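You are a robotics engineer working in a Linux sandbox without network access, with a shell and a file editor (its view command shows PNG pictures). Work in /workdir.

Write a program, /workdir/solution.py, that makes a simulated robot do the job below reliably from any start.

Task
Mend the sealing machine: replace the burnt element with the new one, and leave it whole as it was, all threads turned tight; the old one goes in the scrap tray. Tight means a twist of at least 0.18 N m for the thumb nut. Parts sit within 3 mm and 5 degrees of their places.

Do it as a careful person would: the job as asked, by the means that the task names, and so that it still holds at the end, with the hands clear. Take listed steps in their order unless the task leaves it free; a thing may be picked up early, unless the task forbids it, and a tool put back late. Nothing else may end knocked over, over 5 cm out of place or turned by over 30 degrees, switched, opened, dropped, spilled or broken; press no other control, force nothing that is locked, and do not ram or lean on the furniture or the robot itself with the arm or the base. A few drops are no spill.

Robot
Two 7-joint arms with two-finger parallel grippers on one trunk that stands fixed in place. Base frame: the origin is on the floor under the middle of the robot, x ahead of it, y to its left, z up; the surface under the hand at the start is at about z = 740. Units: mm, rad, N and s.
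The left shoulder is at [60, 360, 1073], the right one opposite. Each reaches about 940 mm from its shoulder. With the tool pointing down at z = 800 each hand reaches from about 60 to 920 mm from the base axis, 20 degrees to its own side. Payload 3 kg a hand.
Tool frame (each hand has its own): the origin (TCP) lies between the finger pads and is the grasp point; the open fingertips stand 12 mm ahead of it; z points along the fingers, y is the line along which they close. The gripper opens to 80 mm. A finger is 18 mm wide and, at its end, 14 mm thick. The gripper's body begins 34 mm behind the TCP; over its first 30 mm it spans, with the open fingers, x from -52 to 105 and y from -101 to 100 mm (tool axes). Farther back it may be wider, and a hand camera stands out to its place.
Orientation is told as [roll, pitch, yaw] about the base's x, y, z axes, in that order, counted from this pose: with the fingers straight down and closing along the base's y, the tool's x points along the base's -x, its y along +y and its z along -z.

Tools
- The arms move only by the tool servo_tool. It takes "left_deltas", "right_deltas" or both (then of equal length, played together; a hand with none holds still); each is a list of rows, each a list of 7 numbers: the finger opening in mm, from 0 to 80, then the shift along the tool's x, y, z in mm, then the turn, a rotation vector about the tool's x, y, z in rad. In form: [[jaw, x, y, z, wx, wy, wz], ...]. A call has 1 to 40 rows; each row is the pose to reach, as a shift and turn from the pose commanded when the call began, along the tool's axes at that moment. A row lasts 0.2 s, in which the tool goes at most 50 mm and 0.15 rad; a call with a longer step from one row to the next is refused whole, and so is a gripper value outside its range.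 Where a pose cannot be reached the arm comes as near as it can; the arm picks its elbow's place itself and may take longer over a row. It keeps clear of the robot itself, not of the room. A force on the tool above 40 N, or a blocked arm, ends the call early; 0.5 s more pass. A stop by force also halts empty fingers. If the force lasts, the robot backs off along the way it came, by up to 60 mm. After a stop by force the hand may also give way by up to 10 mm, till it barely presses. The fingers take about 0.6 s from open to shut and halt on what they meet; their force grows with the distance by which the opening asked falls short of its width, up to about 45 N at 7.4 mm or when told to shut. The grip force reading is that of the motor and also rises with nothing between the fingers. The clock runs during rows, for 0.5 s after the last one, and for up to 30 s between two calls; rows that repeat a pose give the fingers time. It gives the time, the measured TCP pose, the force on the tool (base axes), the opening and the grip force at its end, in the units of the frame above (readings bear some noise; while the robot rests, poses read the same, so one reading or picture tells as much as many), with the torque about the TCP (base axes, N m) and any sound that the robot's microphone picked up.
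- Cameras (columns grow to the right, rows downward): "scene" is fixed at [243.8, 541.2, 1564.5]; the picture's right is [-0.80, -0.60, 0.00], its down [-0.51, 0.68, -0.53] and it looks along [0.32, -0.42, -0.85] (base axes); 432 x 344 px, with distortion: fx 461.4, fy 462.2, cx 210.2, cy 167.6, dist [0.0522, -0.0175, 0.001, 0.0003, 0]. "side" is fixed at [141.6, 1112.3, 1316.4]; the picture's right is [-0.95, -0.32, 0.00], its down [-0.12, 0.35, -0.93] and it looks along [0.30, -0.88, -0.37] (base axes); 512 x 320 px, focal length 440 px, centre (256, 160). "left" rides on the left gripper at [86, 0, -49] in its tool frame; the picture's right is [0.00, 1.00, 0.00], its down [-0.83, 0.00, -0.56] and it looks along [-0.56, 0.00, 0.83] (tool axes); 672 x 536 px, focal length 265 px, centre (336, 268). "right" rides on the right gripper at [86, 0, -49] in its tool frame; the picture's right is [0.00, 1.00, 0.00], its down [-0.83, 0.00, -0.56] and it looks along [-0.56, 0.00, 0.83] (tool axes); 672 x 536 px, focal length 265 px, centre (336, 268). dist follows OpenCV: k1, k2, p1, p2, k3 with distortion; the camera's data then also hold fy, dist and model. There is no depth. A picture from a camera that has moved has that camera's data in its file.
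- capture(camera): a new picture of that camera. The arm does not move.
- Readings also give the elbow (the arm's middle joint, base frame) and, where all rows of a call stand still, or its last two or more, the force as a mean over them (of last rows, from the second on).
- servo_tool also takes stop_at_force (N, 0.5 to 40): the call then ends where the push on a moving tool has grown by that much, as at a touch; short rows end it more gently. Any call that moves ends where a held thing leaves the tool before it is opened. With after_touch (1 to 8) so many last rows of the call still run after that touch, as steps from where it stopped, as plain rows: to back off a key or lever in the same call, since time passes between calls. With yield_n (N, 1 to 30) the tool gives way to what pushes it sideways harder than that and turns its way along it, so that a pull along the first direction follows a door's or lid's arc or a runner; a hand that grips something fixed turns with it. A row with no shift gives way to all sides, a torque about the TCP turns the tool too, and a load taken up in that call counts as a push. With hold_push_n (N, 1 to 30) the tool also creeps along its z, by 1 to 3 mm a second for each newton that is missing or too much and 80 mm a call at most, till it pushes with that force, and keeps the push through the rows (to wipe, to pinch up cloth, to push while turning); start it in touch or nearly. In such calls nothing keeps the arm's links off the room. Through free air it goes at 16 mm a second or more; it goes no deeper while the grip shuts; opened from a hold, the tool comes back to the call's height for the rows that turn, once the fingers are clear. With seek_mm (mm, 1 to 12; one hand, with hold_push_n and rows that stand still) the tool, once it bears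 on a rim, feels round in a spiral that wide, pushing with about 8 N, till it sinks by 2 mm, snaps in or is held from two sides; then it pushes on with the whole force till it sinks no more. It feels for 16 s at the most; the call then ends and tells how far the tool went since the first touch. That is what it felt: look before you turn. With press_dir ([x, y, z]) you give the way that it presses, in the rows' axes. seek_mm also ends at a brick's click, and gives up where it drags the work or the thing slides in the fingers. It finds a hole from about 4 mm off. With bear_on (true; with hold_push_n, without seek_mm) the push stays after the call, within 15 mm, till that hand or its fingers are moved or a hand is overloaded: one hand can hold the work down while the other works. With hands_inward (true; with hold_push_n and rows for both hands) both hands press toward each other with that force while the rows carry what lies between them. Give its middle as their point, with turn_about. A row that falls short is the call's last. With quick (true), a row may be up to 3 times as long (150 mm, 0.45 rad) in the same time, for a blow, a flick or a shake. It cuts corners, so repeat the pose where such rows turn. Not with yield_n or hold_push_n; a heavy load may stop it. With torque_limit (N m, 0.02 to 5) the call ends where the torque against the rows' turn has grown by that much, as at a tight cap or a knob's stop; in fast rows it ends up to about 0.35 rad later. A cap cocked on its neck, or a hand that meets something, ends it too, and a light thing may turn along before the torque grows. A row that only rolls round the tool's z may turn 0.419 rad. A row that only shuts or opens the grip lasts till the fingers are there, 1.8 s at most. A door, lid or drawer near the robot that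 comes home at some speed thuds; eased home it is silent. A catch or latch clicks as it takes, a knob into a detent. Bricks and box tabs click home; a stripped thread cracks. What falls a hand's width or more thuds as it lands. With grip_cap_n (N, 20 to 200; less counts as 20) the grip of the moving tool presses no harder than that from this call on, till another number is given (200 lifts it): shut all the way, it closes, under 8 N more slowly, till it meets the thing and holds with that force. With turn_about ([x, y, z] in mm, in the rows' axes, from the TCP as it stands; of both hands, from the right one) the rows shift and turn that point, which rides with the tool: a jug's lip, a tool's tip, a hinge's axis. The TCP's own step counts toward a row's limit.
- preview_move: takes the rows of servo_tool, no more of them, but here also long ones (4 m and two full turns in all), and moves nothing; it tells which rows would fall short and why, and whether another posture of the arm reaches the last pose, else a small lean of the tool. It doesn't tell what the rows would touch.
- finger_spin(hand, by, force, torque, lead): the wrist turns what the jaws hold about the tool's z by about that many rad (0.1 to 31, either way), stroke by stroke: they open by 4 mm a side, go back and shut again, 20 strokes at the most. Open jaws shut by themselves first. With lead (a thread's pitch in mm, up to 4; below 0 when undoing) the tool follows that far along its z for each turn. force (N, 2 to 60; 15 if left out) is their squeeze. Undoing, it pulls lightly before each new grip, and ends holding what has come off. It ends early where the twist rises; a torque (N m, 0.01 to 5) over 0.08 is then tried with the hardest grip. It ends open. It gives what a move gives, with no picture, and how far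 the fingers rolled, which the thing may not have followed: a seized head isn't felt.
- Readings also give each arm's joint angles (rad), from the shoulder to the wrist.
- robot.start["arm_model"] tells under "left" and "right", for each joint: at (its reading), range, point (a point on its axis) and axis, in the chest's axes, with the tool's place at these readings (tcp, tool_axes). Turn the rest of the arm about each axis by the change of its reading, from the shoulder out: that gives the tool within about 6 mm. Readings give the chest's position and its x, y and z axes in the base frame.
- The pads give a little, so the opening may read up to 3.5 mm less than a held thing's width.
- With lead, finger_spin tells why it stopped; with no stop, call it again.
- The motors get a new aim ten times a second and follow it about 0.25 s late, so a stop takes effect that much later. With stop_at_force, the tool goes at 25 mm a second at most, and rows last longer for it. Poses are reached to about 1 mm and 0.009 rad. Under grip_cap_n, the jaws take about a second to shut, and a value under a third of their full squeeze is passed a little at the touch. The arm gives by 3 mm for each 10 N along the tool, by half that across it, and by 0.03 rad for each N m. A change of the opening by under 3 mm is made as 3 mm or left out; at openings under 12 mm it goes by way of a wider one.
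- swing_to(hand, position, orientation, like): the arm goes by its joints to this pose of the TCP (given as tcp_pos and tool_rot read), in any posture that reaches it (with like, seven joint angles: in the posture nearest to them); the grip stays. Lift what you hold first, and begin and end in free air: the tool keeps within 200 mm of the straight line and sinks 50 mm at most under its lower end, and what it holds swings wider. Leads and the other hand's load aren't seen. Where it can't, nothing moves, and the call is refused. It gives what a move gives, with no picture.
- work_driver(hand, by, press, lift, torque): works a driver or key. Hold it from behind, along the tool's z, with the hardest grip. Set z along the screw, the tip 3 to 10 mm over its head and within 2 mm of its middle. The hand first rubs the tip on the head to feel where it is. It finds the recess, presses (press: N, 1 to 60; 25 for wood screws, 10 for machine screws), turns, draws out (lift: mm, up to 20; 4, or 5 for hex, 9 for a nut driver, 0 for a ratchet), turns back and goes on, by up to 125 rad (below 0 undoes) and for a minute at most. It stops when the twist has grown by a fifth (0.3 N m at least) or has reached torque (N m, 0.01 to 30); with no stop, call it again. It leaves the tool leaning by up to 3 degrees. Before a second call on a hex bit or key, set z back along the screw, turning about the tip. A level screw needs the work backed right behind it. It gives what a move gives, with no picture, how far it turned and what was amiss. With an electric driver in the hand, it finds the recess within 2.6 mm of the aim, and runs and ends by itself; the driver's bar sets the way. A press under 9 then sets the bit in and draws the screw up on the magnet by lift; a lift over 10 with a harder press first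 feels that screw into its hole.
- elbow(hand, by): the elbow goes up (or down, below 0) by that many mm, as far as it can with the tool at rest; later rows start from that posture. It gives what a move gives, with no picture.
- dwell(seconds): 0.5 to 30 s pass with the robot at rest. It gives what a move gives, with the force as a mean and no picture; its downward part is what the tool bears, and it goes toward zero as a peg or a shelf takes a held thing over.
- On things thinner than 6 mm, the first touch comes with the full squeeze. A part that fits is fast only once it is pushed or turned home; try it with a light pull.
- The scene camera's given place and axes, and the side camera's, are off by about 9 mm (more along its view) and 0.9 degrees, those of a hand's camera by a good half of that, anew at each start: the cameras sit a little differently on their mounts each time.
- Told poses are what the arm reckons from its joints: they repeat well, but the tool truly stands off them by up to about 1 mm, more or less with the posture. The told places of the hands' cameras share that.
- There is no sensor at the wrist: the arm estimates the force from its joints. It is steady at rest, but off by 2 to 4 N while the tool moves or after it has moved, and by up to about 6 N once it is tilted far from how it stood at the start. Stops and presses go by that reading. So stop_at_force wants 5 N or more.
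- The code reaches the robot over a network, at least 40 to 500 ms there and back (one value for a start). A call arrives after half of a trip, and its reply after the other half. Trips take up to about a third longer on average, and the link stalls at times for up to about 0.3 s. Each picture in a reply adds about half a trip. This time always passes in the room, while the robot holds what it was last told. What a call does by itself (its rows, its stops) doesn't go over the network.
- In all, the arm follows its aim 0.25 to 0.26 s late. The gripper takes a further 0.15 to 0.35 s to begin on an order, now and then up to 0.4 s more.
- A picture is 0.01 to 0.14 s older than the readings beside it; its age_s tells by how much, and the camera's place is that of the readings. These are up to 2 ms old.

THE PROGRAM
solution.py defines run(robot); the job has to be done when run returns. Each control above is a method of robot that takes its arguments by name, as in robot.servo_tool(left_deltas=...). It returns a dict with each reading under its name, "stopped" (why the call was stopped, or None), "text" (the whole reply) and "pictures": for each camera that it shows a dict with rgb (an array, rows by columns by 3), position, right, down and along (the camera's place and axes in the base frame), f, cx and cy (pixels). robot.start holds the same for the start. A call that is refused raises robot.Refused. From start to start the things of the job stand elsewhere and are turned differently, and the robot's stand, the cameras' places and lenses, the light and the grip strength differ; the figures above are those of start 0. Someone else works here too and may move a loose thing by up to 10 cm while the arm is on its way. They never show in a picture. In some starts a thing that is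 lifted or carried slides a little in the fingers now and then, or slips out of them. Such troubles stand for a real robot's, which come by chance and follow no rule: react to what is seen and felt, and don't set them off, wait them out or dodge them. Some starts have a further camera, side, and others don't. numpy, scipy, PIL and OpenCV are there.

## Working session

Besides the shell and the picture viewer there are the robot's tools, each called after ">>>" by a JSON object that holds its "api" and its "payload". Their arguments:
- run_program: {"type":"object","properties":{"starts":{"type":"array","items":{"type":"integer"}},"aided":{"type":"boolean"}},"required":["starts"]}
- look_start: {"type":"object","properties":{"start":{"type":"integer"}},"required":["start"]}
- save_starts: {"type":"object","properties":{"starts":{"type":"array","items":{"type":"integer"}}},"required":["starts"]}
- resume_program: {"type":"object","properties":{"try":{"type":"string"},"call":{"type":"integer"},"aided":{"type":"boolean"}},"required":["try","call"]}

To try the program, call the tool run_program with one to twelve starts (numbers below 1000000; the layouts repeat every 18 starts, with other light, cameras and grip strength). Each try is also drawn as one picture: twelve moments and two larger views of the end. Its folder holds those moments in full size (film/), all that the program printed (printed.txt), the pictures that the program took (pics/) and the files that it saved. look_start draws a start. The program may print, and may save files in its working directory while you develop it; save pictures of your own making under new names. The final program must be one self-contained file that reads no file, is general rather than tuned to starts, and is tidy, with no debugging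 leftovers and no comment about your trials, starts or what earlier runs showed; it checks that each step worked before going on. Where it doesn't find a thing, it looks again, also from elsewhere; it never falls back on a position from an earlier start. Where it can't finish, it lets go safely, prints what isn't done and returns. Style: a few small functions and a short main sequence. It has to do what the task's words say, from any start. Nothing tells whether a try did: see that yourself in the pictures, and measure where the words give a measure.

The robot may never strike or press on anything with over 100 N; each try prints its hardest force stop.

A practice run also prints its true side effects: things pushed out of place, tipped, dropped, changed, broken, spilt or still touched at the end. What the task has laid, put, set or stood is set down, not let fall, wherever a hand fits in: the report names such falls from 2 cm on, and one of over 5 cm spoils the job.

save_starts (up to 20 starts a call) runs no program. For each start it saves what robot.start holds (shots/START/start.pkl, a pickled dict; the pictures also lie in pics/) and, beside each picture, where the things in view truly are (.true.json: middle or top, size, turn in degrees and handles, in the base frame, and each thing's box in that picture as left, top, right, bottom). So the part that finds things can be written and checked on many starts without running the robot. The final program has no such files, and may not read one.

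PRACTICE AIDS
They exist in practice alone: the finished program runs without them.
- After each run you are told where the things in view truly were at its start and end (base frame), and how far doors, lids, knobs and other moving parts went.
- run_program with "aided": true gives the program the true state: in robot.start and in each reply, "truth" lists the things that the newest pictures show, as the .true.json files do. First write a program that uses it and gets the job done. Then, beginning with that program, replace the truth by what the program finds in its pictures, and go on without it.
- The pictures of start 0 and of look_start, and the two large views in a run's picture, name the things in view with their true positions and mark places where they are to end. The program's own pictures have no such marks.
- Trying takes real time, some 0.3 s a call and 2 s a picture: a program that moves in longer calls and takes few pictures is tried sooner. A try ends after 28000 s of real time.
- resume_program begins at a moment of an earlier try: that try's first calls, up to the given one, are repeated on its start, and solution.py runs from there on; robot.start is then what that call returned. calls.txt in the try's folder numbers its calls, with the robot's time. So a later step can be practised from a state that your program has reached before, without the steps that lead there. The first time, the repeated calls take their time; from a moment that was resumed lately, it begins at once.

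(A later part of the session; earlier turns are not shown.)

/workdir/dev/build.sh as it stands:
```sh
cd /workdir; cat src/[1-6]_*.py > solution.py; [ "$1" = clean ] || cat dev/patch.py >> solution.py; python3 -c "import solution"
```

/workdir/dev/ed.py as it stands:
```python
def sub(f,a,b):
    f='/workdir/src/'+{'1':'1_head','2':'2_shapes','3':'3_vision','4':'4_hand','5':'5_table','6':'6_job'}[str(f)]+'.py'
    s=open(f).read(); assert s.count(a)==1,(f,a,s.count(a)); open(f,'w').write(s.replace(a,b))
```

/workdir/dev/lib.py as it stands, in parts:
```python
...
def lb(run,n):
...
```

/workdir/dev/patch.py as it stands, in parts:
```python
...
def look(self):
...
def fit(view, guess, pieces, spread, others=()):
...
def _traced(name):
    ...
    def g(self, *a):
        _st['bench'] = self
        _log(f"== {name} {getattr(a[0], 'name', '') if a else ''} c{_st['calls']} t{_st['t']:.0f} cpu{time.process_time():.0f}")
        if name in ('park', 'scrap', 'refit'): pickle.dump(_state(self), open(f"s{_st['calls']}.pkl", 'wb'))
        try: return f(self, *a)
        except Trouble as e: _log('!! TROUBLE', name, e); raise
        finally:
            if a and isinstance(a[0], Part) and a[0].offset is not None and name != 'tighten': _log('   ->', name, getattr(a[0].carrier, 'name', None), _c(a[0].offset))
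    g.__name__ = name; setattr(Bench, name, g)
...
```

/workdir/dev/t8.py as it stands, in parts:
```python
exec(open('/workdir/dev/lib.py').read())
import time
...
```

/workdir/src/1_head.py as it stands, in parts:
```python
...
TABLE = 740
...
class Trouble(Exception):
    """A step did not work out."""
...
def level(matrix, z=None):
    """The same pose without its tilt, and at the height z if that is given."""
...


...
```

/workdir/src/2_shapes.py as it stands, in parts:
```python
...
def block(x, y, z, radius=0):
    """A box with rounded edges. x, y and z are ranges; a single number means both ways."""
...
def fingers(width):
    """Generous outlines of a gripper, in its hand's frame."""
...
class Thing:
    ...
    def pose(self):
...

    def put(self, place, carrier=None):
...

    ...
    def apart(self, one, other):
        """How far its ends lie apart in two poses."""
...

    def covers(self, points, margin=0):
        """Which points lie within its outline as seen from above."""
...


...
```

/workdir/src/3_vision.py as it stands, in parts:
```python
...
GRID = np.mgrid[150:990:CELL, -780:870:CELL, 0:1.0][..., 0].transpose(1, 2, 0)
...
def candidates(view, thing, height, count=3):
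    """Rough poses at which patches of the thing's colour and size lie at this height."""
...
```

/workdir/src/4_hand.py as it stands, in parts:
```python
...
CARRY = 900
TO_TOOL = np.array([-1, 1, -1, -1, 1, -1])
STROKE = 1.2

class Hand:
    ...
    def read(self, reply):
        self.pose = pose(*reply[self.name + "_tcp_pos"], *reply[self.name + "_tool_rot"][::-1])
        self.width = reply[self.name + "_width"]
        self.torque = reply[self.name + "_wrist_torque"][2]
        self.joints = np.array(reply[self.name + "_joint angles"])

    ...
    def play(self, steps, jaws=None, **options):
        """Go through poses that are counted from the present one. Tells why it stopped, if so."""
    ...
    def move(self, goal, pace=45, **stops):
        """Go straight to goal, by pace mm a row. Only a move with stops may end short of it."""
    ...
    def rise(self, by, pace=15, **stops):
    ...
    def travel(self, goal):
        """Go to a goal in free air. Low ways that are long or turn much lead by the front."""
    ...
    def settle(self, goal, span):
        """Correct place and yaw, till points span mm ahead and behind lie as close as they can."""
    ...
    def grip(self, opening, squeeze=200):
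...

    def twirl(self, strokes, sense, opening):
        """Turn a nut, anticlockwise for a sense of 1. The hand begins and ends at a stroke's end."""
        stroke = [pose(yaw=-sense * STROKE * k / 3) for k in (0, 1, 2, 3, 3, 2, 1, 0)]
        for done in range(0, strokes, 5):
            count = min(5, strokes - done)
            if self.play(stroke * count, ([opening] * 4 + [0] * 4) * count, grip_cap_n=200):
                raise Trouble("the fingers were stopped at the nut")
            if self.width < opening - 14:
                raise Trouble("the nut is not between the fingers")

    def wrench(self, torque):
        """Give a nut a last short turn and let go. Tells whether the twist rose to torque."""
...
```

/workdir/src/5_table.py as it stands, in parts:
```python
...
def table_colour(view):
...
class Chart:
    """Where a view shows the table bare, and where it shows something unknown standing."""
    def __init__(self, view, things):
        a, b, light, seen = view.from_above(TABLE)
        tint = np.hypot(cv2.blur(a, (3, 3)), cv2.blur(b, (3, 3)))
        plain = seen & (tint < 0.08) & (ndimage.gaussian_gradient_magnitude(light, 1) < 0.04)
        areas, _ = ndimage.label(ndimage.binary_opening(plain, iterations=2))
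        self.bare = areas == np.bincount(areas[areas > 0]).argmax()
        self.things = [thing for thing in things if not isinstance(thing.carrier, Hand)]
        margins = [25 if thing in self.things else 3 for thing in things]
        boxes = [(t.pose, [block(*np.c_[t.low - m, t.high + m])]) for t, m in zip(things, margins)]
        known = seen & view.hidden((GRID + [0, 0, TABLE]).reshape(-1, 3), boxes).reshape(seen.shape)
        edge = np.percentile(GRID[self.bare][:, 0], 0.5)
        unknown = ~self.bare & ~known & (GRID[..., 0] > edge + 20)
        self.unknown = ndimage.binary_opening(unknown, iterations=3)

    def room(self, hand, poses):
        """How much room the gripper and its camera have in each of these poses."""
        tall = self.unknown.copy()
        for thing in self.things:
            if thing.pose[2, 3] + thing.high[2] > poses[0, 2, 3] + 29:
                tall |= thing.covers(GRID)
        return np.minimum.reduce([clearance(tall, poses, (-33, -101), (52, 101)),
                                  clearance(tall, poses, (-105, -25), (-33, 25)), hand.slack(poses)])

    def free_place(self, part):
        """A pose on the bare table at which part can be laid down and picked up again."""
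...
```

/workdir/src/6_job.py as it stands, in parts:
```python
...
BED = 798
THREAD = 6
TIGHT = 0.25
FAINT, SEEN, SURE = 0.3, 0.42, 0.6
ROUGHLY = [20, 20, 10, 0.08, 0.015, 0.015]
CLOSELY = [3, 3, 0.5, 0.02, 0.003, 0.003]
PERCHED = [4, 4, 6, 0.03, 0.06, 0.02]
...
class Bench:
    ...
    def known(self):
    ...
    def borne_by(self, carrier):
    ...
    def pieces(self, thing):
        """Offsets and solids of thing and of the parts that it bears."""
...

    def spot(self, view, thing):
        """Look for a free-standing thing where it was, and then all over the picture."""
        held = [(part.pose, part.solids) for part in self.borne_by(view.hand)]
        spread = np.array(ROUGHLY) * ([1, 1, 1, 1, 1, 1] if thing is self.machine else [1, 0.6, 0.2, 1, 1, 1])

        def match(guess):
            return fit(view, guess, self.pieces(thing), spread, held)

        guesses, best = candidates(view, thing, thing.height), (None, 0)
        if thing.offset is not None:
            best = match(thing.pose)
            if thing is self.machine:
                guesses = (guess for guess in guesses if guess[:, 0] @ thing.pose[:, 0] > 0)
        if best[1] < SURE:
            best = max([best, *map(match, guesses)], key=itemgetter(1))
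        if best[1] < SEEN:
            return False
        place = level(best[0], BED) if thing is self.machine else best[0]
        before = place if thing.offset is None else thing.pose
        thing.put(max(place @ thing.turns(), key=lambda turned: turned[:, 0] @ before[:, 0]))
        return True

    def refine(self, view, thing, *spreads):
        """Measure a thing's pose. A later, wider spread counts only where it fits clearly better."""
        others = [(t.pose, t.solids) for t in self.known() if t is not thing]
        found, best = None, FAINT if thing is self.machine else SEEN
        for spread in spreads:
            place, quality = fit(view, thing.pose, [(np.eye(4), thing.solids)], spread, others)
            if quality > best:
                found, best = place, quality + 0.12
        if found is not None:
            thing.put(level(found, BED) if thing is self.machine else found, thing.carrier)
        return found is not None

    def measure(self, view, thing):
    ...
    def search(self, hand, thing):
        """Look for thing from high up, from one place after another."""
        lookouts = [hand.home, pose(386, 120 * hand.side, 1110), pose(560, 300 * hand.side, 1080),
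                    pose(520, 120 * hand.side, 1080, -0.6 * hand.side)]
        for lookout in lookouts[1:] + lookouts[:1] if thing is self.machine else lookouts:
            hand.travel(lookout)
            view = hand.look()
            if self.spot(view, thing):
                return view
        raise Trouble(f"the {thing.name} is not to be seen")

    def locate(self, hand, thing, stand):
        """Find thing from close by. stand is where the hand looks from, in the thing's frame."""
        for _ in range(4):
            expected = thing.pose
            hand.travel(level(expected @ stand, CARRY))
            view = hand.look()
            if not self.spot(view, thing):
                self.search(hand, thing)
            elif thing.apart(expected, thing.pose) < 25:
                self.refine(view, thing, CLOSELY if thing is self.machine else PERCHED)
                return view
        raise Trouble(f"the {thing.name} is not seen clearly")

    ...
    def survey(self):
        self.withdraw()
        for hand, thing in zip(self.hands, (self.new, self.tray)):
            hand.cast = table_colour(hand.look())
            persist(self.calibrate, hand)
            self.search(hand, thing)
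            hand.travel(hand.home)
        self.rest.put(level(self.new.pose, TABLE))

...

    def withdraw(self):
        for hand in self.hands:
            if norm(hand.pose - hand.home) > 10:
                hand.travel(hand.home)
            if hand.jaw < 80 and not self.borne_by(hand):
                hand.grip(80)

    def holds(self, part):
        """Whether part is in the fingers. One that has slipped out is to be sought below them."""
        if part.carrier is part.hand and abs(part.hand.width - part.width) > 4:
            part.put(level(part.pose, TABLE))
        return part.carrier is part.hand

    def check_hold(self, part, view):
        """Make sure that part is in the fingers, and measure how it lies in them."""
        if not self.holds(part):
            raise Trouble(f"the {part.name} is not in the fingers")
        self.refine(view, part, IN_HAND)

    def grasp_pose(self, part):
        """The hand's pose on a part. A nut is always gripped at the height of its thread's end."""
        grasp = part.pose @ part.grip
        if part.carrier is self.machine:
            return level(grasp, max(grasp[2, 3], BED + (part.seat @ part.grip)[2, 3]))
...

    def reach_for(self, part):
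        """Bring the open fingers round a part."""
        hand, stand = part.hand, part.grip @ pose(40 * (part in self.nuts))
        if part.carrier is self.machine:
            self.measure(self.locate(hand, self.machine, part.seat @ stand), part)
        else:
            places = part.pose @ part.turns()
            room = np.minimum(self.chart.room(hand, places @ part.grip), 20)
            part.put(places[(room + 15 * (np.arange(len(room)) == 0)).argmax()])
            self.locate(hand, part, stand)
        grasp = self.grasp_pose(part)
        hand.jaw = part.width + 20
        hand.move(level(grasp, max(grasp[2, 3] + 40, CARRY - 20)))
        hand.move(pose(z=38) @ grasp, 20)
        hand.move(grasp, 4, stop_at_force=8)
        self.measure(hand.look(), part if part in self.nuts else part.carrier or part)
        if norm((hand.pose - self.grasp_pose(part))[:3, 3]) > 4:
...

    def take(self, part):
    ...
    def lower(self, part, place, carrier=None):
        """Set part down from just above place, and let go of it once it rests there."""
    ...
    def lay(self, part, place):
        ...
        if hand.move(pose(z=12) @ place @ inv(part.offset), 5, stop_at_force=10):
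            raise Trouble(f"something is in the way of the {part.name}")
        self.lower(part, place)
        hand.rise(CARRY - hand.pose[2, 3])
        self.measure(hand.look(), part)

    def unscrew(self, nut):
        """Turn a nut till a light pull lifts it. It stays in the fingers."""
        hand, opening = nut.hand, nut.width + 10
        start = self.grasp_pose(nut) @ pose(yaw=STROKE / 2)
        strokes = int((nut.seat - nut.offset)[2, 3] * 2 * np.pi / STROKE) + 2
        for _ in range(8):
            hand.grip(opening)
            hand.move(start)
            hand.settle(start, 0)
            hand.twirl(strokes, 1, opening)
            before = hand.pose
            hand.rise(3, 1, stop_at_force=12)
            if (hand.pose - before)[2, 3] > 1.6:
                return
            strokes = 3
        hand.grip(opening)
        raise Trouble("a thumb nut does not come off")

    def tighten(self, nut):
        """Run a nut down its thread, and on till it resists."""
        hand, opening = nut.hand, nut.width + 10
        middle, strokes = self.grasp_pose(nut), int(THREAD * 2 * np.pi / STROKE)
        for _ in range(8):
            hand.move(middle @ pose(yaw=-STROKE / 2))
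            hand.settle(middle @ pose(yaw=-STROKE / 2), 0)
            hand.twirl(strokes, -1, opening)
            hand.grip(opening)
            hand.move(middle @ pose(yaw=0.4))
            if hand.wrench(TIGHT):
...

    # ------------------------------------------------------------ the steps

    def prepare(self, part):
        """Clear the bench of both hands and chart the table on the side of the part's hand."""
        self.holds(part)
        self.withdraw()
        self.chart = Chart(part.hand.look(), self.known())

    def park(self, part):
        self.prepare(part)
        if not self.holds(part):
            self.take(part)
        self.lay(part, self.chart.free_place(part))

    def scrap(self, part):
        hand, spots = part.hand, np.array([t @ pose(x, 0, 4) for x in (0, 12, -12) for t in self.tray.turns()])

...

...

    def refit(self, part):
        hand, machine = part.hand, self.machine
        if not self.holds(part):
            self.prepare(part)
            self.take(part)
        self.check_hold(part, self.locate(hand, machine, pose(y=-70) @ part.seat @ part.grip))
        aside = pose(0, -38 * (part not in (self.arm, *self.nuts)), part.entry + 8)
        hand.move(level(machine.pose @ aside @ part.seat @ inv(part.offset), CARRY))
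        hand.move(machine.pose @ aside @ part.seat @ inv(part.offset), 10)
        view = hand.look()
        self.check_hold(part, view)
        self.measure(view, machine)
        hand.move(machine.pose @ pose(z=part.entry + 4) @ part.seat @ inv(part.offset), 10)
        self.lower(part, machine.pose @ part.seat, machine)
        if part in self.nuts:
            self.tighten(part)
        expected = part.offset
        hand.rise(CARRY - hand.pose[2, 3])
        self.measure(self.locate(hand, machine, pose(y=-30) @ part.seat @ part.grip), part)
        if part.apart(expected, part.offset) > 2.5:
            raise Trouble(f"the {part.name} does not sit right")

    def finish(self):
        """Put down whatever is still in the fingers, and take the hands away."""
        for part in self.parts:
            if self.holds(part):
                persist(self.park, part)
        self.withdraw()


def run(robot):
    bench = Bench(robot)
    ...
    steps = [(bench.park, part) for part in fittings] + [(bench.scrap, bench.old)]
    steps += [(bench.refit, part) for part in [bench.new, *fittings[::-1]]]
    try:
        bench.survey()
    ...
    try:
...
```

View /workdir/v.png

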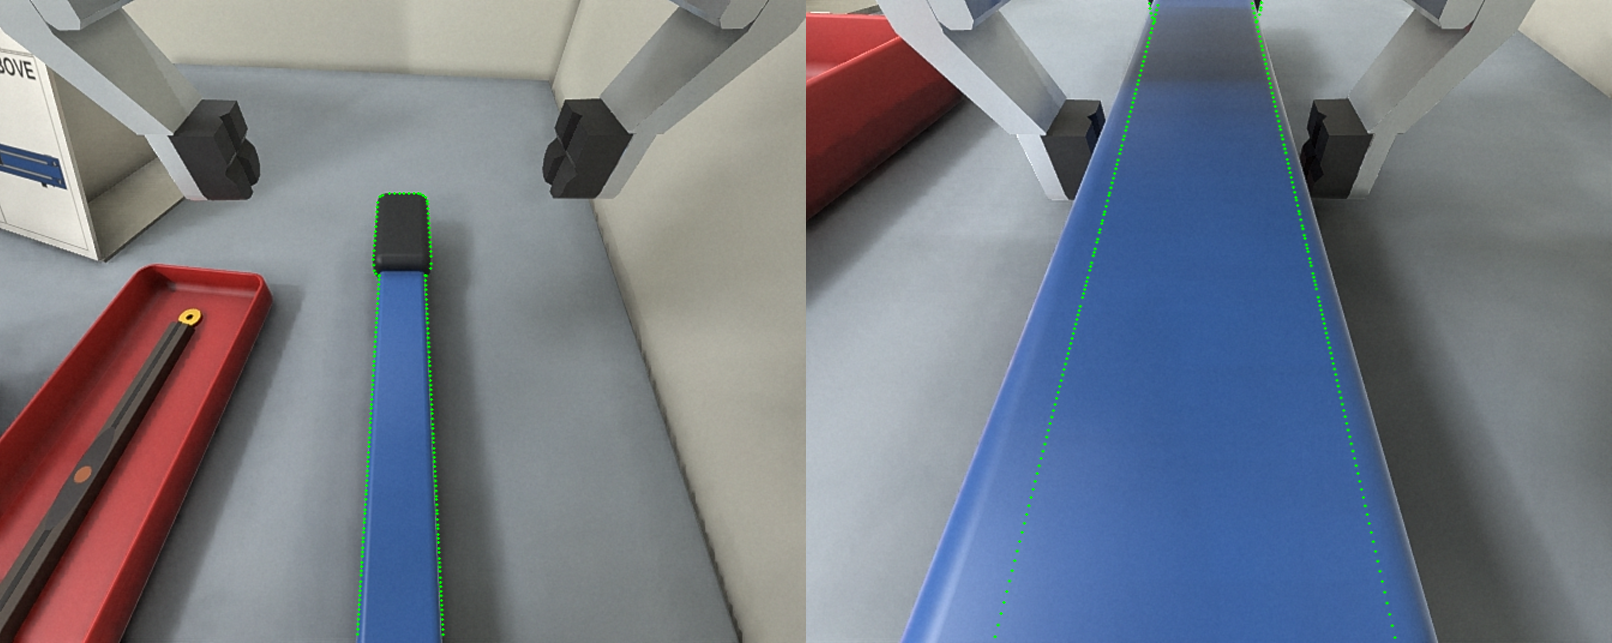

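```bash
cd /workdir && python3 - <<'E'
import sys; sys.path.insert(0,'/workdir/dev')
from ed import sub
sub(4,"STROKE = 1.2","STROKE = 1.1")
sub(4,'''    def twirl(self, strokes, sense, opening):
        """Turn a nut, anticlockwise for a sense of 1. The hand begins and ends at a stroke's end."""
        stroke = [pose(yaw=-sense * STROKE * k / 3) for k in (0, 1, 2, 3, 3, 2, 1, 0)]
        for done in range(0, strokes, 5):
            count = min(5, strokes - done)
            if self.play(stroke * count, ([opening] * 4 + [0] * 4) * count, grip_cap_n=200):
                raise Trouble("the fingers were stopped at the nut")
            if self.width < opening - 14:
                raise Trouble("the nut is not between the fingers")
''','''    def twirl(self, middle, turns, width):
        """Turn a nut anticlockwise, in short strokes to both sides of the pose middle."""
        strokes, sweep = round(abs(turns) * 2 * np.pi / STROKE), np.sign(turns) * STROKE
        stroke = [pose(yaw=-sweep * k / 3) for k in (0, 1, 2, 3, 3, 2, 1, 0)]
        self.grip(width + 8)
        self.move(middle @ pose(yaw=sweep / 2))
        self.settle(middle @ pose(yaw=sweep / 2), 0)
        for done in range(0, strokes, 5):
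            count = min(5, strokes - done)
            if self.play(stroke * count, ([width + 8] * 4 + [0] * 4) * count, grip_cap_n=200):
                raise Trouble("the fingers were stopped at the nut")
            if abs(self.width - width) > 4:
                raise Trouble("the nut is not between the fingers")
''')
sub(4,"        self.torque = reply[self.name + \"_wrist_torque\"][2]\n","")
sub(5,'''        edge = np.percentile(GRID[self.bare][:, 0], 0.5)
        unknown = ~self.bare & ~known & (GRID[..., 0] > edge + 20)
''','''        ahead = self.bare & (np.abs(GRID[..., 1] - view.hand.front[1, 3]) < 100)
        self.edge = np.percentile(GRID[ahead if ahead.any() else self.bare][:, 0], 0.5)
        unknown = ~self.bare & ~known & (GRID[..., 0] > self.edge + 20)
''')
sub(5,'''        self.things = [thing for thing in things if not isinstance(thing.carrier, Hand)]
        margins = [25 if thing in self.things else 3 for thing in things]
        boxes = [(t.pose, [block(*np.c_[t.low - m, t.high + m])]) for t, m in zip(things, margins)]
''','''        self.things = things
        boxes = [(t.pose, [block(*np.c_[t.low - 25, t.high + 25])]) for t in things]
''')
sub(5,'''            if thing.pose[2, 3] + thing.high[2] > poses[0, 2, 3] + 29:''','''            if thing.carrier is not hand and thing.pose[2, 3] + thing.high[2] > poses[0, 2, 3] + 29:''')
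s=open('src/6_job.py').read()
def between(a,b,new):
    global s
    assert s.count(a)==1,(a,s.count(a)); i=s.index(a); j=s.index(b,i); s=s[:i]+new+s[j:]
between("    def spot(self","    def refine(",'''    def guesses(self, view, thing):
        """Poses at which a thing may lie now, going by its colour. A part may lie on the machine."""
        for height in {thing.height, TABLE, BED + 6} if thing in self.parts else {thing.height}:
            for guess in candidates(view, thing, height):
                if height > BED and not self.machine.covers(guess[:3, 3], 15):
                    continue
                if thing.offset is None:
                    yield guess
                elif norm((guess - thing.pose)[:2, 3]) < 220:
                    if thing is not self.machine or guess[:, 0] @ thing.pose[:, 0] > 0:
                        yield guess

    def spot(self, view, thing):
        """Look for a free-standing thing where it was, and then all over the picture."""
        others = self.borne_by(view.hand) if thing is self.machine else self.known()
        others = [(t.pose, t.solids) for t in others if t is not thing]

        def match(guess):
            spread = ROUGHLY if thing is self.machine else FALLEN if guess[2, 3] > BED else LYING
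            return fit(view, guess, self.pieces(thing), spread, others)

        best = (None, 0) if thing.offset is None else match(thing.pose)
        if best[1] < SURE:
            best = max([best, *map(match, self.guesses(view, thing))], key=itemgetter(1))
        if best[1] < SEEN:
            return False
        place = level(best[0], BED) if thing is self.machine else best[0]
        before = place if thing.offset is None else thing.pose
        thing.put(max(place @ thing.turns(), key=lambda turned: turned[:, 0] @ before[:, 0]))
        return True

''')
s=s.replace("CLOSELY = [","LYING = [20, 12, 2, 0.08, 0.015, 0.015]\nFALLEN = [12, 8, 8, 0.08, 0.1, 0.1]\nCLOSELY = [")
s=s.replace("""                self.refine(view, thing, CLOSELY if thing is self.machine else PERCHED)
                return view""","""                self.measure(view, thing)
                return view""")
s=s.replace("""            hand.cast = table_colour(hand.look())
""","""            view = hand.look()
            hand.cast = table_colour(view)
            hand.front[0, 3] = np.clip(Chart(view, []).edge + 110, 420, 560)
""")
between("    def withdraw(self","    def check_hold(",'''    def withdraw(self):
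        """Take the hands that bear no part out of the way, and open them."""
        for hand in self.hands:
            if any(map(self.holds, self.borne_by(hand))):
                continue
            if hand.jaw < hand.width - 2:
                hand.grip(hand.width + 8)
            if norm(hand.pose - hand.home) > 10:
                hand.travel(hand.home)
            if hand.jaw < 80:
                hand.grip(80)

    def holds(self, part):
        """Whether part is in the fingers. One that has slipped out is to be sought below them."""
        if part.carrier is part.hand and abs(part.hand.width - part.width) > 4:
            seat = self.machine.pose @ part.seat
            if norm((part.pose - seat)[:2, 3]) < 15:
                part.put(seat, self.machine)
            else:
                part.put(level(part.pose, TABLE))
        return part.carrier is part.hand

''')
between("    def reach_for(","        grasp = self.grasp_pose(part)",'''    def reach_for(self, part):
        """Bring the open fingers round a part."""
        hand, stand = part.hand, part.grip @ pose(40 * (part in self.nuts))
        if part.carrier is self.machine:
            if not self.refine(self.locate(hand, self.machine, part.seat @ stand), part, CLOSELY, PERCHED):
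                part.put(level(part.pose, BED + 6))
                raise Trouble(f"the {part.name} is not in its place")
        else:
            places = part.pose @ part.turns()
            room = np.minimum(self.chart.room(hand, places @ part.grip), 20)
            part.put(places[(room + 15 * (np.arange(len(room)) == 0)).argmax()])
            self.locate(hand, part, stand)
''')
s=s.replace("self.measure(hand.look(), part if part in self.nuts else part.carrier or part)","self.measure(hand.look(), part)")
s=s.replace('''            raise Trouble(f"something is in the way of the {part.name}")''','''            self.chart.bare &= ~part.covers(GRID, 20)
            raise Trouble(f"something is in the way of the {part.name}")''')
between("    def unscrew(","    # ------------------------------------------------------------ the steps",'''    def unscrew(self, nut):
        """Turn a nut till a light pull lifts it. It stays in the fingers."""
        hand, middle = nut.hand, self.grasp_pose(nut)
        turns = np.clip((nut.seat - nut.offset)[2, 3], 0, THREAD) + 0.4
        for _ in range(10):
            hand.twirl(middle, turns, nut.width)
            before = hand.pose
            hand.rise(3, 1, stop_at_force=12)
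            if (hand.pose - before)[2, 3] > 1.6:
                return
            turns = 0.7
        raise Trouble("a thumb nut does not come off")

    def run_down(self, nut):
        """Screw a nut down till it all but bears: tightened alone, it would tip the frame up."""
        nut.hand.twirl(self.grasp_pose(nut), 0.5 - THREAD, nut.width)
        nut.hand.grip(nut.width + 8)
        nut.offset = nut.seat @ pose(z=0.5 - THREAD)

    def check_seat(self, part):
        """Make sure, before the open fingers leave it, that part sits where it should."""
        view, expected = part.hand.look(), part.offset
        self.refine(view, self.machine, CLOSELY)
        self.measure(view, part)
        if part.apart(expected, part.offset) > 2.5:
            raise Trouble(f"the {part.name} does not sit right")

''')
between("    def prepare(","    def scrap(",'''    def prepare(self, part):
        """Unless part is in the fingers, clear the bench of both hands and chart the table."""
        if not self.holds(part):
            self.withdraw()
            self.chart = Chart(part.hand.look(), self.known())
        return not self.holds(part)

    def park(self, part):
        if self.prepare(part):
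            self.take(part)
        self.lay(part, self.chart.free_place(part))

''')
s=s.replace('''        self.prepare(part)
        if not self.holds(part):
            part.grip''','''        if self.prepare(part):
            part.grip''')
between("    def refit(","    def finish(",'''    def refit(self, part):
        hand, machine = part.hand, self.machine
        if self.prepare(part):
            self.take(part)
        aside = pose(y=-78 if part is self.arm else 0 if part in self.nuts else -38) @ part.seat
        self.check_hold(part, self.locate(hand, machine, pose(y=-32) @ aside @ part.grip))
        hand.move(level(machine.pose @ aside @ inv(part.offset), CARRY))
        hand.move(machine.pose @ pose(z=part.entry + 8) @ aside @ inv(part.offset), 10)
        view = hand.look()
        self.check_hold(part, view)
        self.measure(view, machine)
        hand.move(machine.pose @ pose(z=part.entry + 6) @ part.seat @ inv(part.offset), 10)
        self.lower(part, machine.pose @ part.seat, machine)
        if part in self.nuts:
            self.run_down(part)
        self.check_seat(part)

    def tighten(self, nut):
        self.withdraw()
        self.reach_for(nut)
        hand, middle = nut.hand, self.grasp_pose(nut)
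        for _ in range(8):
            hand.twirl(middle, -0.5, nut.width)
            hand.grip(nut.width + 8)
            hand.move(middle @ pose(yaw=0.4))
            if hand.wrench(TIGHT):
                nut.offset = nut.seat @ pose(z=-THREAD)
                return self.check_seat(nut)
        raise Trouble("a thumb nut does not get tight")

''')
s=s.replace('''    steps += [(bench.refit, part) for part in [bench.new, *fittings[::-1]]]
''','''    steps += [(bench.refit, part) for part in [bench.new, *fittings[:0:-1]]]
    steps += [(bench.tighten, nut) for nut in bench.nuts] + [(bench.refit, bench.arm)]
''')
open('src/6_job.py','w').write(s)
E
sed -i "s/if name in ('park', 'scrap', 'refit')/if name in ('park', 'scrap', 'refit', 'tighten')/; s/ and name != 'tighten': _log/: _log/" dev/patch.py
sh dev/build.sh && python3 - <<'E'
import sys; sys.path.insert(0,'/workdir/dev')
from lib import *
for run in ('021_start0','021_start1','021_start4','021_start14'):
    for n in range(1,12):
        b,v=lb(run,n)
        if v.d['pose'][2,3]>1100 and abs(abs(v.d['pose'][1,3])-340)<5:
            v.hand.cast=table_colour(v); print(run,n,v.d['hand'],Chart(v,[]).edge)
E
```

```text
021_start0 1 left 351.0
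021_start0 5 left 348.0
021_start0 6 right 342.0
021_start0 10 right 342.0
021_start0 11 right 342.0
021_start1 1 left 339.0
021_start1 5 left 342.0
021_start1 6 right 333.0
021_start1 10 right 342.0
021_start1 11 right 342.0
021_start4 1 left 456.0
021_start4 5 left 447.0
021_start4 6 right 456.0
021_start4 10 right 450.0
021_start4 11 right 450.0
021_start14 1 left 345.0
021_start14 5 left 348.0
021_start14 6 right 342.0
021_start14 10 right 348.0
021_start14 11 right 348.0
```

```bash
cd /workdir && python3 - <<'E'
import sys; sys.path.insert(0,'/workdir/dev')
from ed import sub
sub(6,'''    def tighten(self, nut):
        self.withdraw()
''','''    def tighten(self, nut):
        if nut.carrier is not self.machine:
            self.refit(nut)
        self.withdraw()
''')
E
sh dev/build.sh; nproc
```

```text
2
```

>>> {"api": "run_program", "payload": {"starts": [0,1,2,3,5,6,7,8], "aided": true}}

```text
start 0: the program ran to its end; ended at 1665 s after 710 calls; force stops 0; side effects: none; picture: runs/022_start0/film.png
truly, at the start (base frame, mm): sealing machine middle [559.0, 18.0, 795.0], turned -116.0 degrees; new element middle [471.0, 330.0, 760.0], turned -15.0 degrees; tape cover middle [574.0, 33.0, 804.0], turned -116.0 degrees; clamp frame middle [574.0, 33.0, 805.0], turned -116.0 degrees; press arm middle [568.0, 22.0, 834.0], turned -116.0 degrees; thumb nut middle [626.0, 138.0, 809.0], turned -116.0 degrees; thumb nut middle [522.0, -71.0, 809.0], turned -116.0 degrees; burnt element middle [574.0, 33.0, 802.0], turned -116.0 degrees; scrap tray top [545.0, -248.0, 744.0], turned 90.0 degrees; spares rest middle [471.0, 330.0, 748.0], turned -105.0 degrees; scrap tray middle [545.0, -248.0, 752.0], turned -90.0 degrees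; leaflet middle [834.0, 22.0, 873.0], turned -89.0 degrees
truly, at the end (base frame, mm): sealing machine middle [560.0, 18.0, 795.0], turned -116.0 degrees; new element middle [575.0, 34.0, 802.0], turned 64.0 degrees; tape cover middle [575.0, 33.0, 804.0], turned -116.0 degrees; clamp frame middle [575.0, 33.0, 805.0], turned -116.0 degrees; press arm middle [650.0, -411.0, 761.0], turned 178.0 degrees; thumb nut middle [626.0, 138.0, 809.0], turned 46.0 degrees; thumb nut middle [523.0, -72.0, 808.0], turned -66.0 degrees; burnt element middle [541.0, -245.0, 748.0], turned -180.0 degrees; scrap tray top [545.0, -248.0, 744.0], turned 90.0 degrees; spares rest middle [471.0, 330.0, 748.0], turned -105.0 degrees; scrap tray middle [545.0, -248.0, 752.0], turned -90.0 degrees
Trying again: the right hand did not get through.
Trying again: the fingers did not get round the press arm.
Trying again: the press arm is not to be seen.
Trying again: the press arm is not to be seen.
Trying again: the press arm is not to be seen.
Trying again: the press arm is not to be seen.
Trying again: the press arm is not to be seen.
Stopped: the press arm is not to be seen. Not done: refit the press arm

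start 1: the program ran to its end; ended at 1591 s after 625 calls; force stops 0; side effects: none; picture: runs/022_start1/film.png
truly, at the start (base frame, mm): sealing machine middle [467.0, -80.0, 795.0], turned -66.0 degrees; new element middle [507.0, 235.0, 760.0], turned -3.0 degrees; tape cover middle [464.0, -60.0, 804.0], turned -66.0 degrees; clamp frame middle [464.0, -60.0, 805.0], turned -66.0 degrees; press arm middle [469.0, -71.0, 834.0], turned -66.0 degrees; thumb nut middle [417.0, 47.0, 809.0], turned -66.0 degrees; thumb nut middle [512.0, -166.0, 809.0], turned -66.0 degrees; burnt element middle [464.0, -60.0, 802.0], turned -66.0 degrees; scrap tray top [544.0, -316.0, 744.0], turned 90.0 degrees; spares rest middle [507.0, 235.0, 748.0], turned -93.0 degrees; scrap tray middle [544.0, -316.0, 752.0], turned -90.0 degrees; leaflet middle [824.0, -21.0, 873.0], turned -103.0 degrees
truly, at the end (base frame, mm): sealing machine middle [465.0, -81.0, 795.0], turned -67.0 degrees; new element middle [463.0, -60.0, 802.0], turned 113.0 degrees; tape cover middle [464.0, -61.0, 804.0], turned -67.0 degrees; clamp frame middle [464.0, -61.0, 805.0], turned -67.0 degrees; press arm middle [468.0, -72.0, 834.0], turned -67.0 degrees; thumb nut middle [417.0, 48.0, 809.0], turned 82.0 degrees; thumb nut middle [508.0, -168.0, 808.0], turned 16.0 degrees; burnt element middle [557.0, -314.0, 748.0], turned 180.0 degrees; scrap tray top [544.0, -316.0, 744.0], turned 90.0 degrees; scrap tray middle [544.0, -316.0, 752.0], turned -90.0 degrees; spares rest middle [507.0, 235.0, 748.0], turned -93.0 degrees
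Trying again: something is in the way of the thumb nut.
Trying again: the thumb nut is not where it was.
Trying again: the thumb nut is not where it was.
Trying again: the machine is not where it was.

start 2: the program ran to its end; ended at 1455 s after 560 calls; force stops 0; side effects: none; picture: runs/022_start2/film.png
truly, at the start (base frame, mm): sealing machine middle [572.0, 37.0, 795.0], turned -122.0 degrees; new element middle [579.0, 363.0, 760.0], turned 27.0 degrees; tape cover middle [587.0, 51.0, 804.0], turned -122.0 degrees; clamp frame middle [587.0, 51.0, 805.0], turned -122.0 degrees; press arm middle [581.0, 40.0, 834.0], turned -122.0 degrees; thumb nut middle [649.0, 150.0, 809.0], turned -122.0 degrees; thumb nut middle [526.0, -48.0, 809.0], turned -122.0 degrees; burnt element middle [587.0, 51.0, 802.0], turned -122.0 degrees; scrap tray top [656.0, -251.0, 744.0], turned 87.0 degrees; scrap tray middle [656.0, -251.0, 752.0], turned -93.0 degrees; spares rest middle [579.0, 363.0, 748.0], turned -63.0 degrees
truly, at the end (base frame, mm): sealing machine middle [569.0, 39.0, 795.0], turned -123.0 degrees; new element middle [585.0, 53.0, 802.0], turned -123.0 degrees; tape cover middle [585.0, 52.0, 804.0], turned -122.0 degrees; clamp frame middle [585.0, 52.0, 805.0], turned -123.0 degrees; press arm middle [577.0, 41.0, 834.0], turned -122.0 degrees; thumb nut middle [648.0, 151.0, 809.0], turned 28.0 degrees; thumb nut middle [521.0, -46.0, 808.0], turned -113.0 degrees; burnt element middle [653.0, -252.0, 748.0], turned -2.0 degrees; scrap tray top [656.0, -251.0, 744.0], turned 87.0 degrees; spares rest middle [579.0, 363.0, 748.0], turned -63.0 degrees

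start 3: the program ran to its end; ended at 1454 s after 539 calls; force stops 0; side effects: none; picture: runs/022_start3/film.png
truly, at the start (base frame, mm): sealing machine middle [601.0, 2.0, 795.0], turned -99.0 degrees; new element middle [547.0, 340.0, 760.0], turned 4.0 degrees; tape cover middle [610.0, 21.0, 804.0], turned -99.0 degrees; clamp frame middle [610.0, 21.0, 805.0], turned -99.0 degrees; press arm middle [608.0, 8.0, 834.0], turned -99.0 degrees; thumb nut middle [628.0, 137.0, 809.0], turned -99.0 degrees; thumb nut middle [592.0, -94.0, 809.0], turned -99.0 degrees; burnt element middle [610.0, 21.0, 802.0], turned -99.0 degrees; scrap tray top [542.0, -248.0, 744.0], turned 88.0 degrees; scrap tray middle [542.0, -248.0, 752.0], turned -92.0 degrees; spares rest middle [547.0, 340.0, 748.0], turned -86.0 degrees; leaflet middle [823.0, 44.0, 873.0], turned -84.0 degrees
truly, at the end (base frame, mm): sealing machine middle [599.0, 3.0, 795.0], turned -99.0 degrees; new element middle [609.0, 22.0, 802.0], turned -99.0 degrees; tape cover middle [609.0, 22.0, 804.0], turned -99.0 degrees; clamp frame middle [609.0, 22.0, 805.0], turned -99.0 degrees; press arm middle [606.0, 10.0, 834.0], turned -100.0 degrees; thumb nut middle [627.0, 138.0, 809.0], turned 55.0 degrees; thumb nut middle [589.0, -93.0, 808.0], turned -40.0 degrees; burnt element middle [541.0, -249.0, 748.0], turned -2.0 degrees; scrap tray top [542.0, -248.0, 744.0], turned 88.0 degrees; spares rest middle [547.0, 340.0, 748.0], turned -86.0 degrees; scrap tray middle [542.0, -248.0, 752.0], turned -92.0 degrees
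Trying again: the right hand did not get through.

start 5: the program ran to its end; ended at 1576 s after 618 calls; force stops 0; side effects: none; picture: runs/022_start5/film.png
truly, at the start (base frame, mm): sealing machine middle [416.0, 94.0, 795.0], turned -98.0 degrees; new element middle [379.0, 352.0, 760.0], turned -20.0 degrees; tape cover middle [424.0, 113.0, 804.0], turned -98.0 degrees; clamp frame middle [424.0, 113.0, 805.0], turned -98.0 degrees; press arm middle [423.0, 101.0, 834.0], turned -98.0 degrees; thumb nut middle [440.0, 229.0, 809.0], turned -98.0 degrees; thumb nut middle [408.0, -2.0, 809.0], turned -98.0 degrees; burnt element middle [424.0, 113.0, 802.0], turned -98.0 degrees; scrap tray top [450.0, -226.0, 744.0], turned 67.0 degrees; scrap tray middle [450.0, -226.0, 752.0], turned -113.0 degrees; spares rest middle [379.0, 352.0, 748.0], turned -110.0 degrees; tea towel middle [574.0, 620.0, 763.0], its own corners [[636.0, 722.0, 774.0], [522.0, 703.0, 741.0], [567.0, 572.0, 798.0], [670.0, 556.0, 745.0]], 26% lying open; leaflet middle [723.0, 24.0, 873.0], turned -85.0 degrees
truly, at the end (base frame, mm): sealing machine middle [413.0, 94.0, 795.0], turned -99.0 degrees; new element middle [423.0, 113.0, 802.0], turned 81.0 degrees; tape cover middle [423.0, 113.0, 804.0], turned -99.0 degrees; clamp frame middle [423.0, 114.0, 805.0], turned -99.0 degrees; press arm middle [420.0, 101.0, 834.0], turned -99.0 degrees; thumb nut middle [440.0, 229.0, 809.0], turned 17.0 degrees; thumb nut middle [404.0, -2.0, 808.0], turned -52.0 degrees; burnt element middle [449.0, -226.0, 748.0], turned -23.0 degrees; scrap tray top [450.0, -226.0, 744.0], turned 67.0 degrees; spares rest middle [379.0, 352.0, 748.0], turned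 -110.0 degrees; scrap tray middle [450.0, -226.0, 752.0], turned -113.0 degrees
Trying again: the thumb nut is not where it was.
Trying again: the thumb nut is not where it was.
Trying again: the thumb nut is not where it was.
Trying again: the thumb nut is not where it was.

start 6: the program ran to its end; ended at 1447 s after 589 calls; force stops 0; side effects: none; picture: runs/022_start6/film.png
truly, at the start (base frame, mm): sealing machine middle [585.0, -12.0, 795.0], turned -109.0 degrees; new element middle [599.0, 244.0, 760.0], turned -8.0 degrees; tape cover middle [597.0, 5.0, 804.0], turned -109.0 degrees; clamp frame middle [597.0, 5.0, 805.0], turned -109.0 degrees; press arm middle [593.0, -8.0, 834.0], turned -109.0 degrees; thumb nut middle [636.0, 115.0, 809.0], turned -109.0 degrees; thumb nut middle [558.0, -106.0, 809.0], turned -109.0 degrees; burnt element middle [597.0, 5.0, 802.0], turned -109.0 degrees; scrap tray top [552.0, -324.0, 744.0], turned 104.0 degrees; scrap tray middle [552.0, -324.0, 752.0], turned -76.0 degrees; spares rest middle [599.0, 244.0, 748.0], turned -98.0 degrees; leaflet middle [845.0, -84.0, 873.0], turned -85.0 degrees
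truly, at the end (base frame, mm): sealing machine middle [586.0, -13.0, 795.0], turned -110.0 degrees; new element middle [599.0, 4.0, 802.0], turned 70.0 degrees; tape cover middle [599.0, 5.0, 804.0], turned -110.0 degrees; clamp frame middle [599.0, 5.0, 805.0], turned -110.0 degrees; press arm middle [595.0, -9.0, 834.0], turned -110.0 degrees; thumb nut middle [638.0, 114.0, 809.0], turned 27.0 degrees; thumb nut middle [558.0, -106.0, 808.0], turned -111.0 degrees; burnt element middle [546.0, -328.0, 748.0], turned 14.0 degrees; scrap tray top [552.0, -324.0, 744.0], turned 104.0 degrees; scrap tray middle [552.0, -324.0, 752.0], turned -76.0 degrees; spares rest middle [599.0, 244.0, 748.0], turned -98.0 degrees
Trying again: the burnt element does not go down.
Trying again: the press arm does not sit right.
Trying again: the fingers did not get round the press arm.

start 7: the program ran to its end; ended at 1648 s after 607 calls; force stops 0; side effects: none; picture: runs/022_start7/film.png
truly, at the start (base frame, mm): sealing machine middle [548.0, 14.0, 795.0], turned -115.0 degrees; new element middle [541.0, 327.0, 760.0], turned -4.0 degrees; tape cover middle [562.0, 30.0, 804.0], turned -115.0 degrees; clamp frame middle [562.0, 30.0, 805.0], turned -115.0 degrees; press arm middle [557.0, 18.0, 834.0], turned -115.0 degrees; thumb nut middle [612.0, 136.0, 809.0], turned -115.0 degrees; thumb nut middle [513.0, -76.0, 809.0], turned -115.0 degrees; burnt element middle [562.0, 30.0, 802.0], turned -115.0 degrees; scrap tray top [512.0, -224.0, 744.0], turned 89.0 degrees; scrap tray middle [512.0, -224.0, 752.0], turned -91.0 degrees; leaflet middle [806.0, 80.0, 873.0], turned -88.0 degrees; spares rest middle [541.0, 327.0, 748.0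], turned -94.0 degrees
truly, at the end (base frame, mm): sealing machine middle [546.0, 15.0, 795.0], turned -115.0 degrees; new element middle [560.0, 31.0, 802.0], turned 65.0 degrees; tape cover middle [560.0, 30.0, 804.0], turned -115.0 degrees; clamp frame middle [560.0, 30.0, 805.0], turned -115.0 degrees; press arm middle [554.0, 19.0, 834.0], turned -116.0 degrees; thumb nut middle [610.0, 136.0, 809.0], turned 25.0 degrees; thumb nut middle [510.0, -75.0, 808.0], turned -37.0 degrees; burnt element middle [522.0, -222.0, 748.0], turned 179.0 degrees; scrap tray top [512.0, -224.0, 744.0], turned 89.0 degrees; spares rest middle [541.0, 327.0, 748.0], turned -94.0 degrees; scrap tray middle [512.0, -224.0, 752.0], turned -91.0 degrees
Trying again: the tape cover does not sit right.
Trying again: the thumb nut is not where it was.
Trying again: the press arm does not sit right.
Trying again: the machine is not where it was.

start 8: the program ran to its end; ended at 1405 s after 535 calls; force stops 0; side effects: none; picture: runs/022_start8/film.png
truly, at the start (base frame, mm): sealing machine middle [471.0, 30.0, 795.0], turned -122.0 degrees; new element middle [564.0, 287.0, 760.0], turned 7.0 degrees; tape cover middle [486.0, 44.0, 804.0], turned -122.0 degrees; clamp frame middle [486.0, 44.0, 805.0], turned -122.0 degrees; press arm middle [479.0, 33.0, 834.0], turned -122.0 degrees; thumb nut middle [548.0, 143.0, 809.0], turned -122.0 degrees; thumb nut middle [424.0, -55.0, 809.0], turned -122.0 degrees; burnt element middle [486.0, 44.0, 802.0], turned -122.0 degrees; scrap tray top [511.0, -275.0, 744.0], turned 60.0 degrees; spares rest middle [564.0, 287.0, 748.0], turned -83.0 degrees; scrap tray middle [511.0, -275.0, 752.0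], turned -120.0 degrees; leaflet middle [825.0, 89.0, 873.0], turned -91.0 degrees; tea towel middle [674.0, 570.0, 763.0], its own corners [[736.0, 672.0, 774.0], [622.0, 653.0, 741.0], [667.0, 523.0, 798.0], [770.0, 506.0, 745.0]], 26% lying open
truly, at the end (base frame, mm): sealing machine middle [472.0, 30.0, 795.0], turned -122.0 degrees; new element middle [488.0, 43.0, 802.0], turned -122.0 degrees; tape cover middle [488.0, 43.0, 804.0], turned -122.0 degrees; clamp frame middle [489.0, 44.0, 805.0], turned -122.0 degrees; press arm middle [481.0, 32.0, 834.0], turned -122.0 degrees; thumb nut middle [550.0, 143.0, 809.0], turned 19.0 degrees; thumb nut middle [425.0, -55.0, 808.0], turned -129.0 degrees; burnt element middle [512.0, -277.0, 748.0], turned -30.0 degrees; scrap tray top [511.0, -275.0, 744.0], turned 60.0 degrees; scrap tray middle [511.0, -275.0, 752.0], turned -120.0 degrees; spares rest middle [564.0, 287.0, 748.0], turned -83.0 degrees
```

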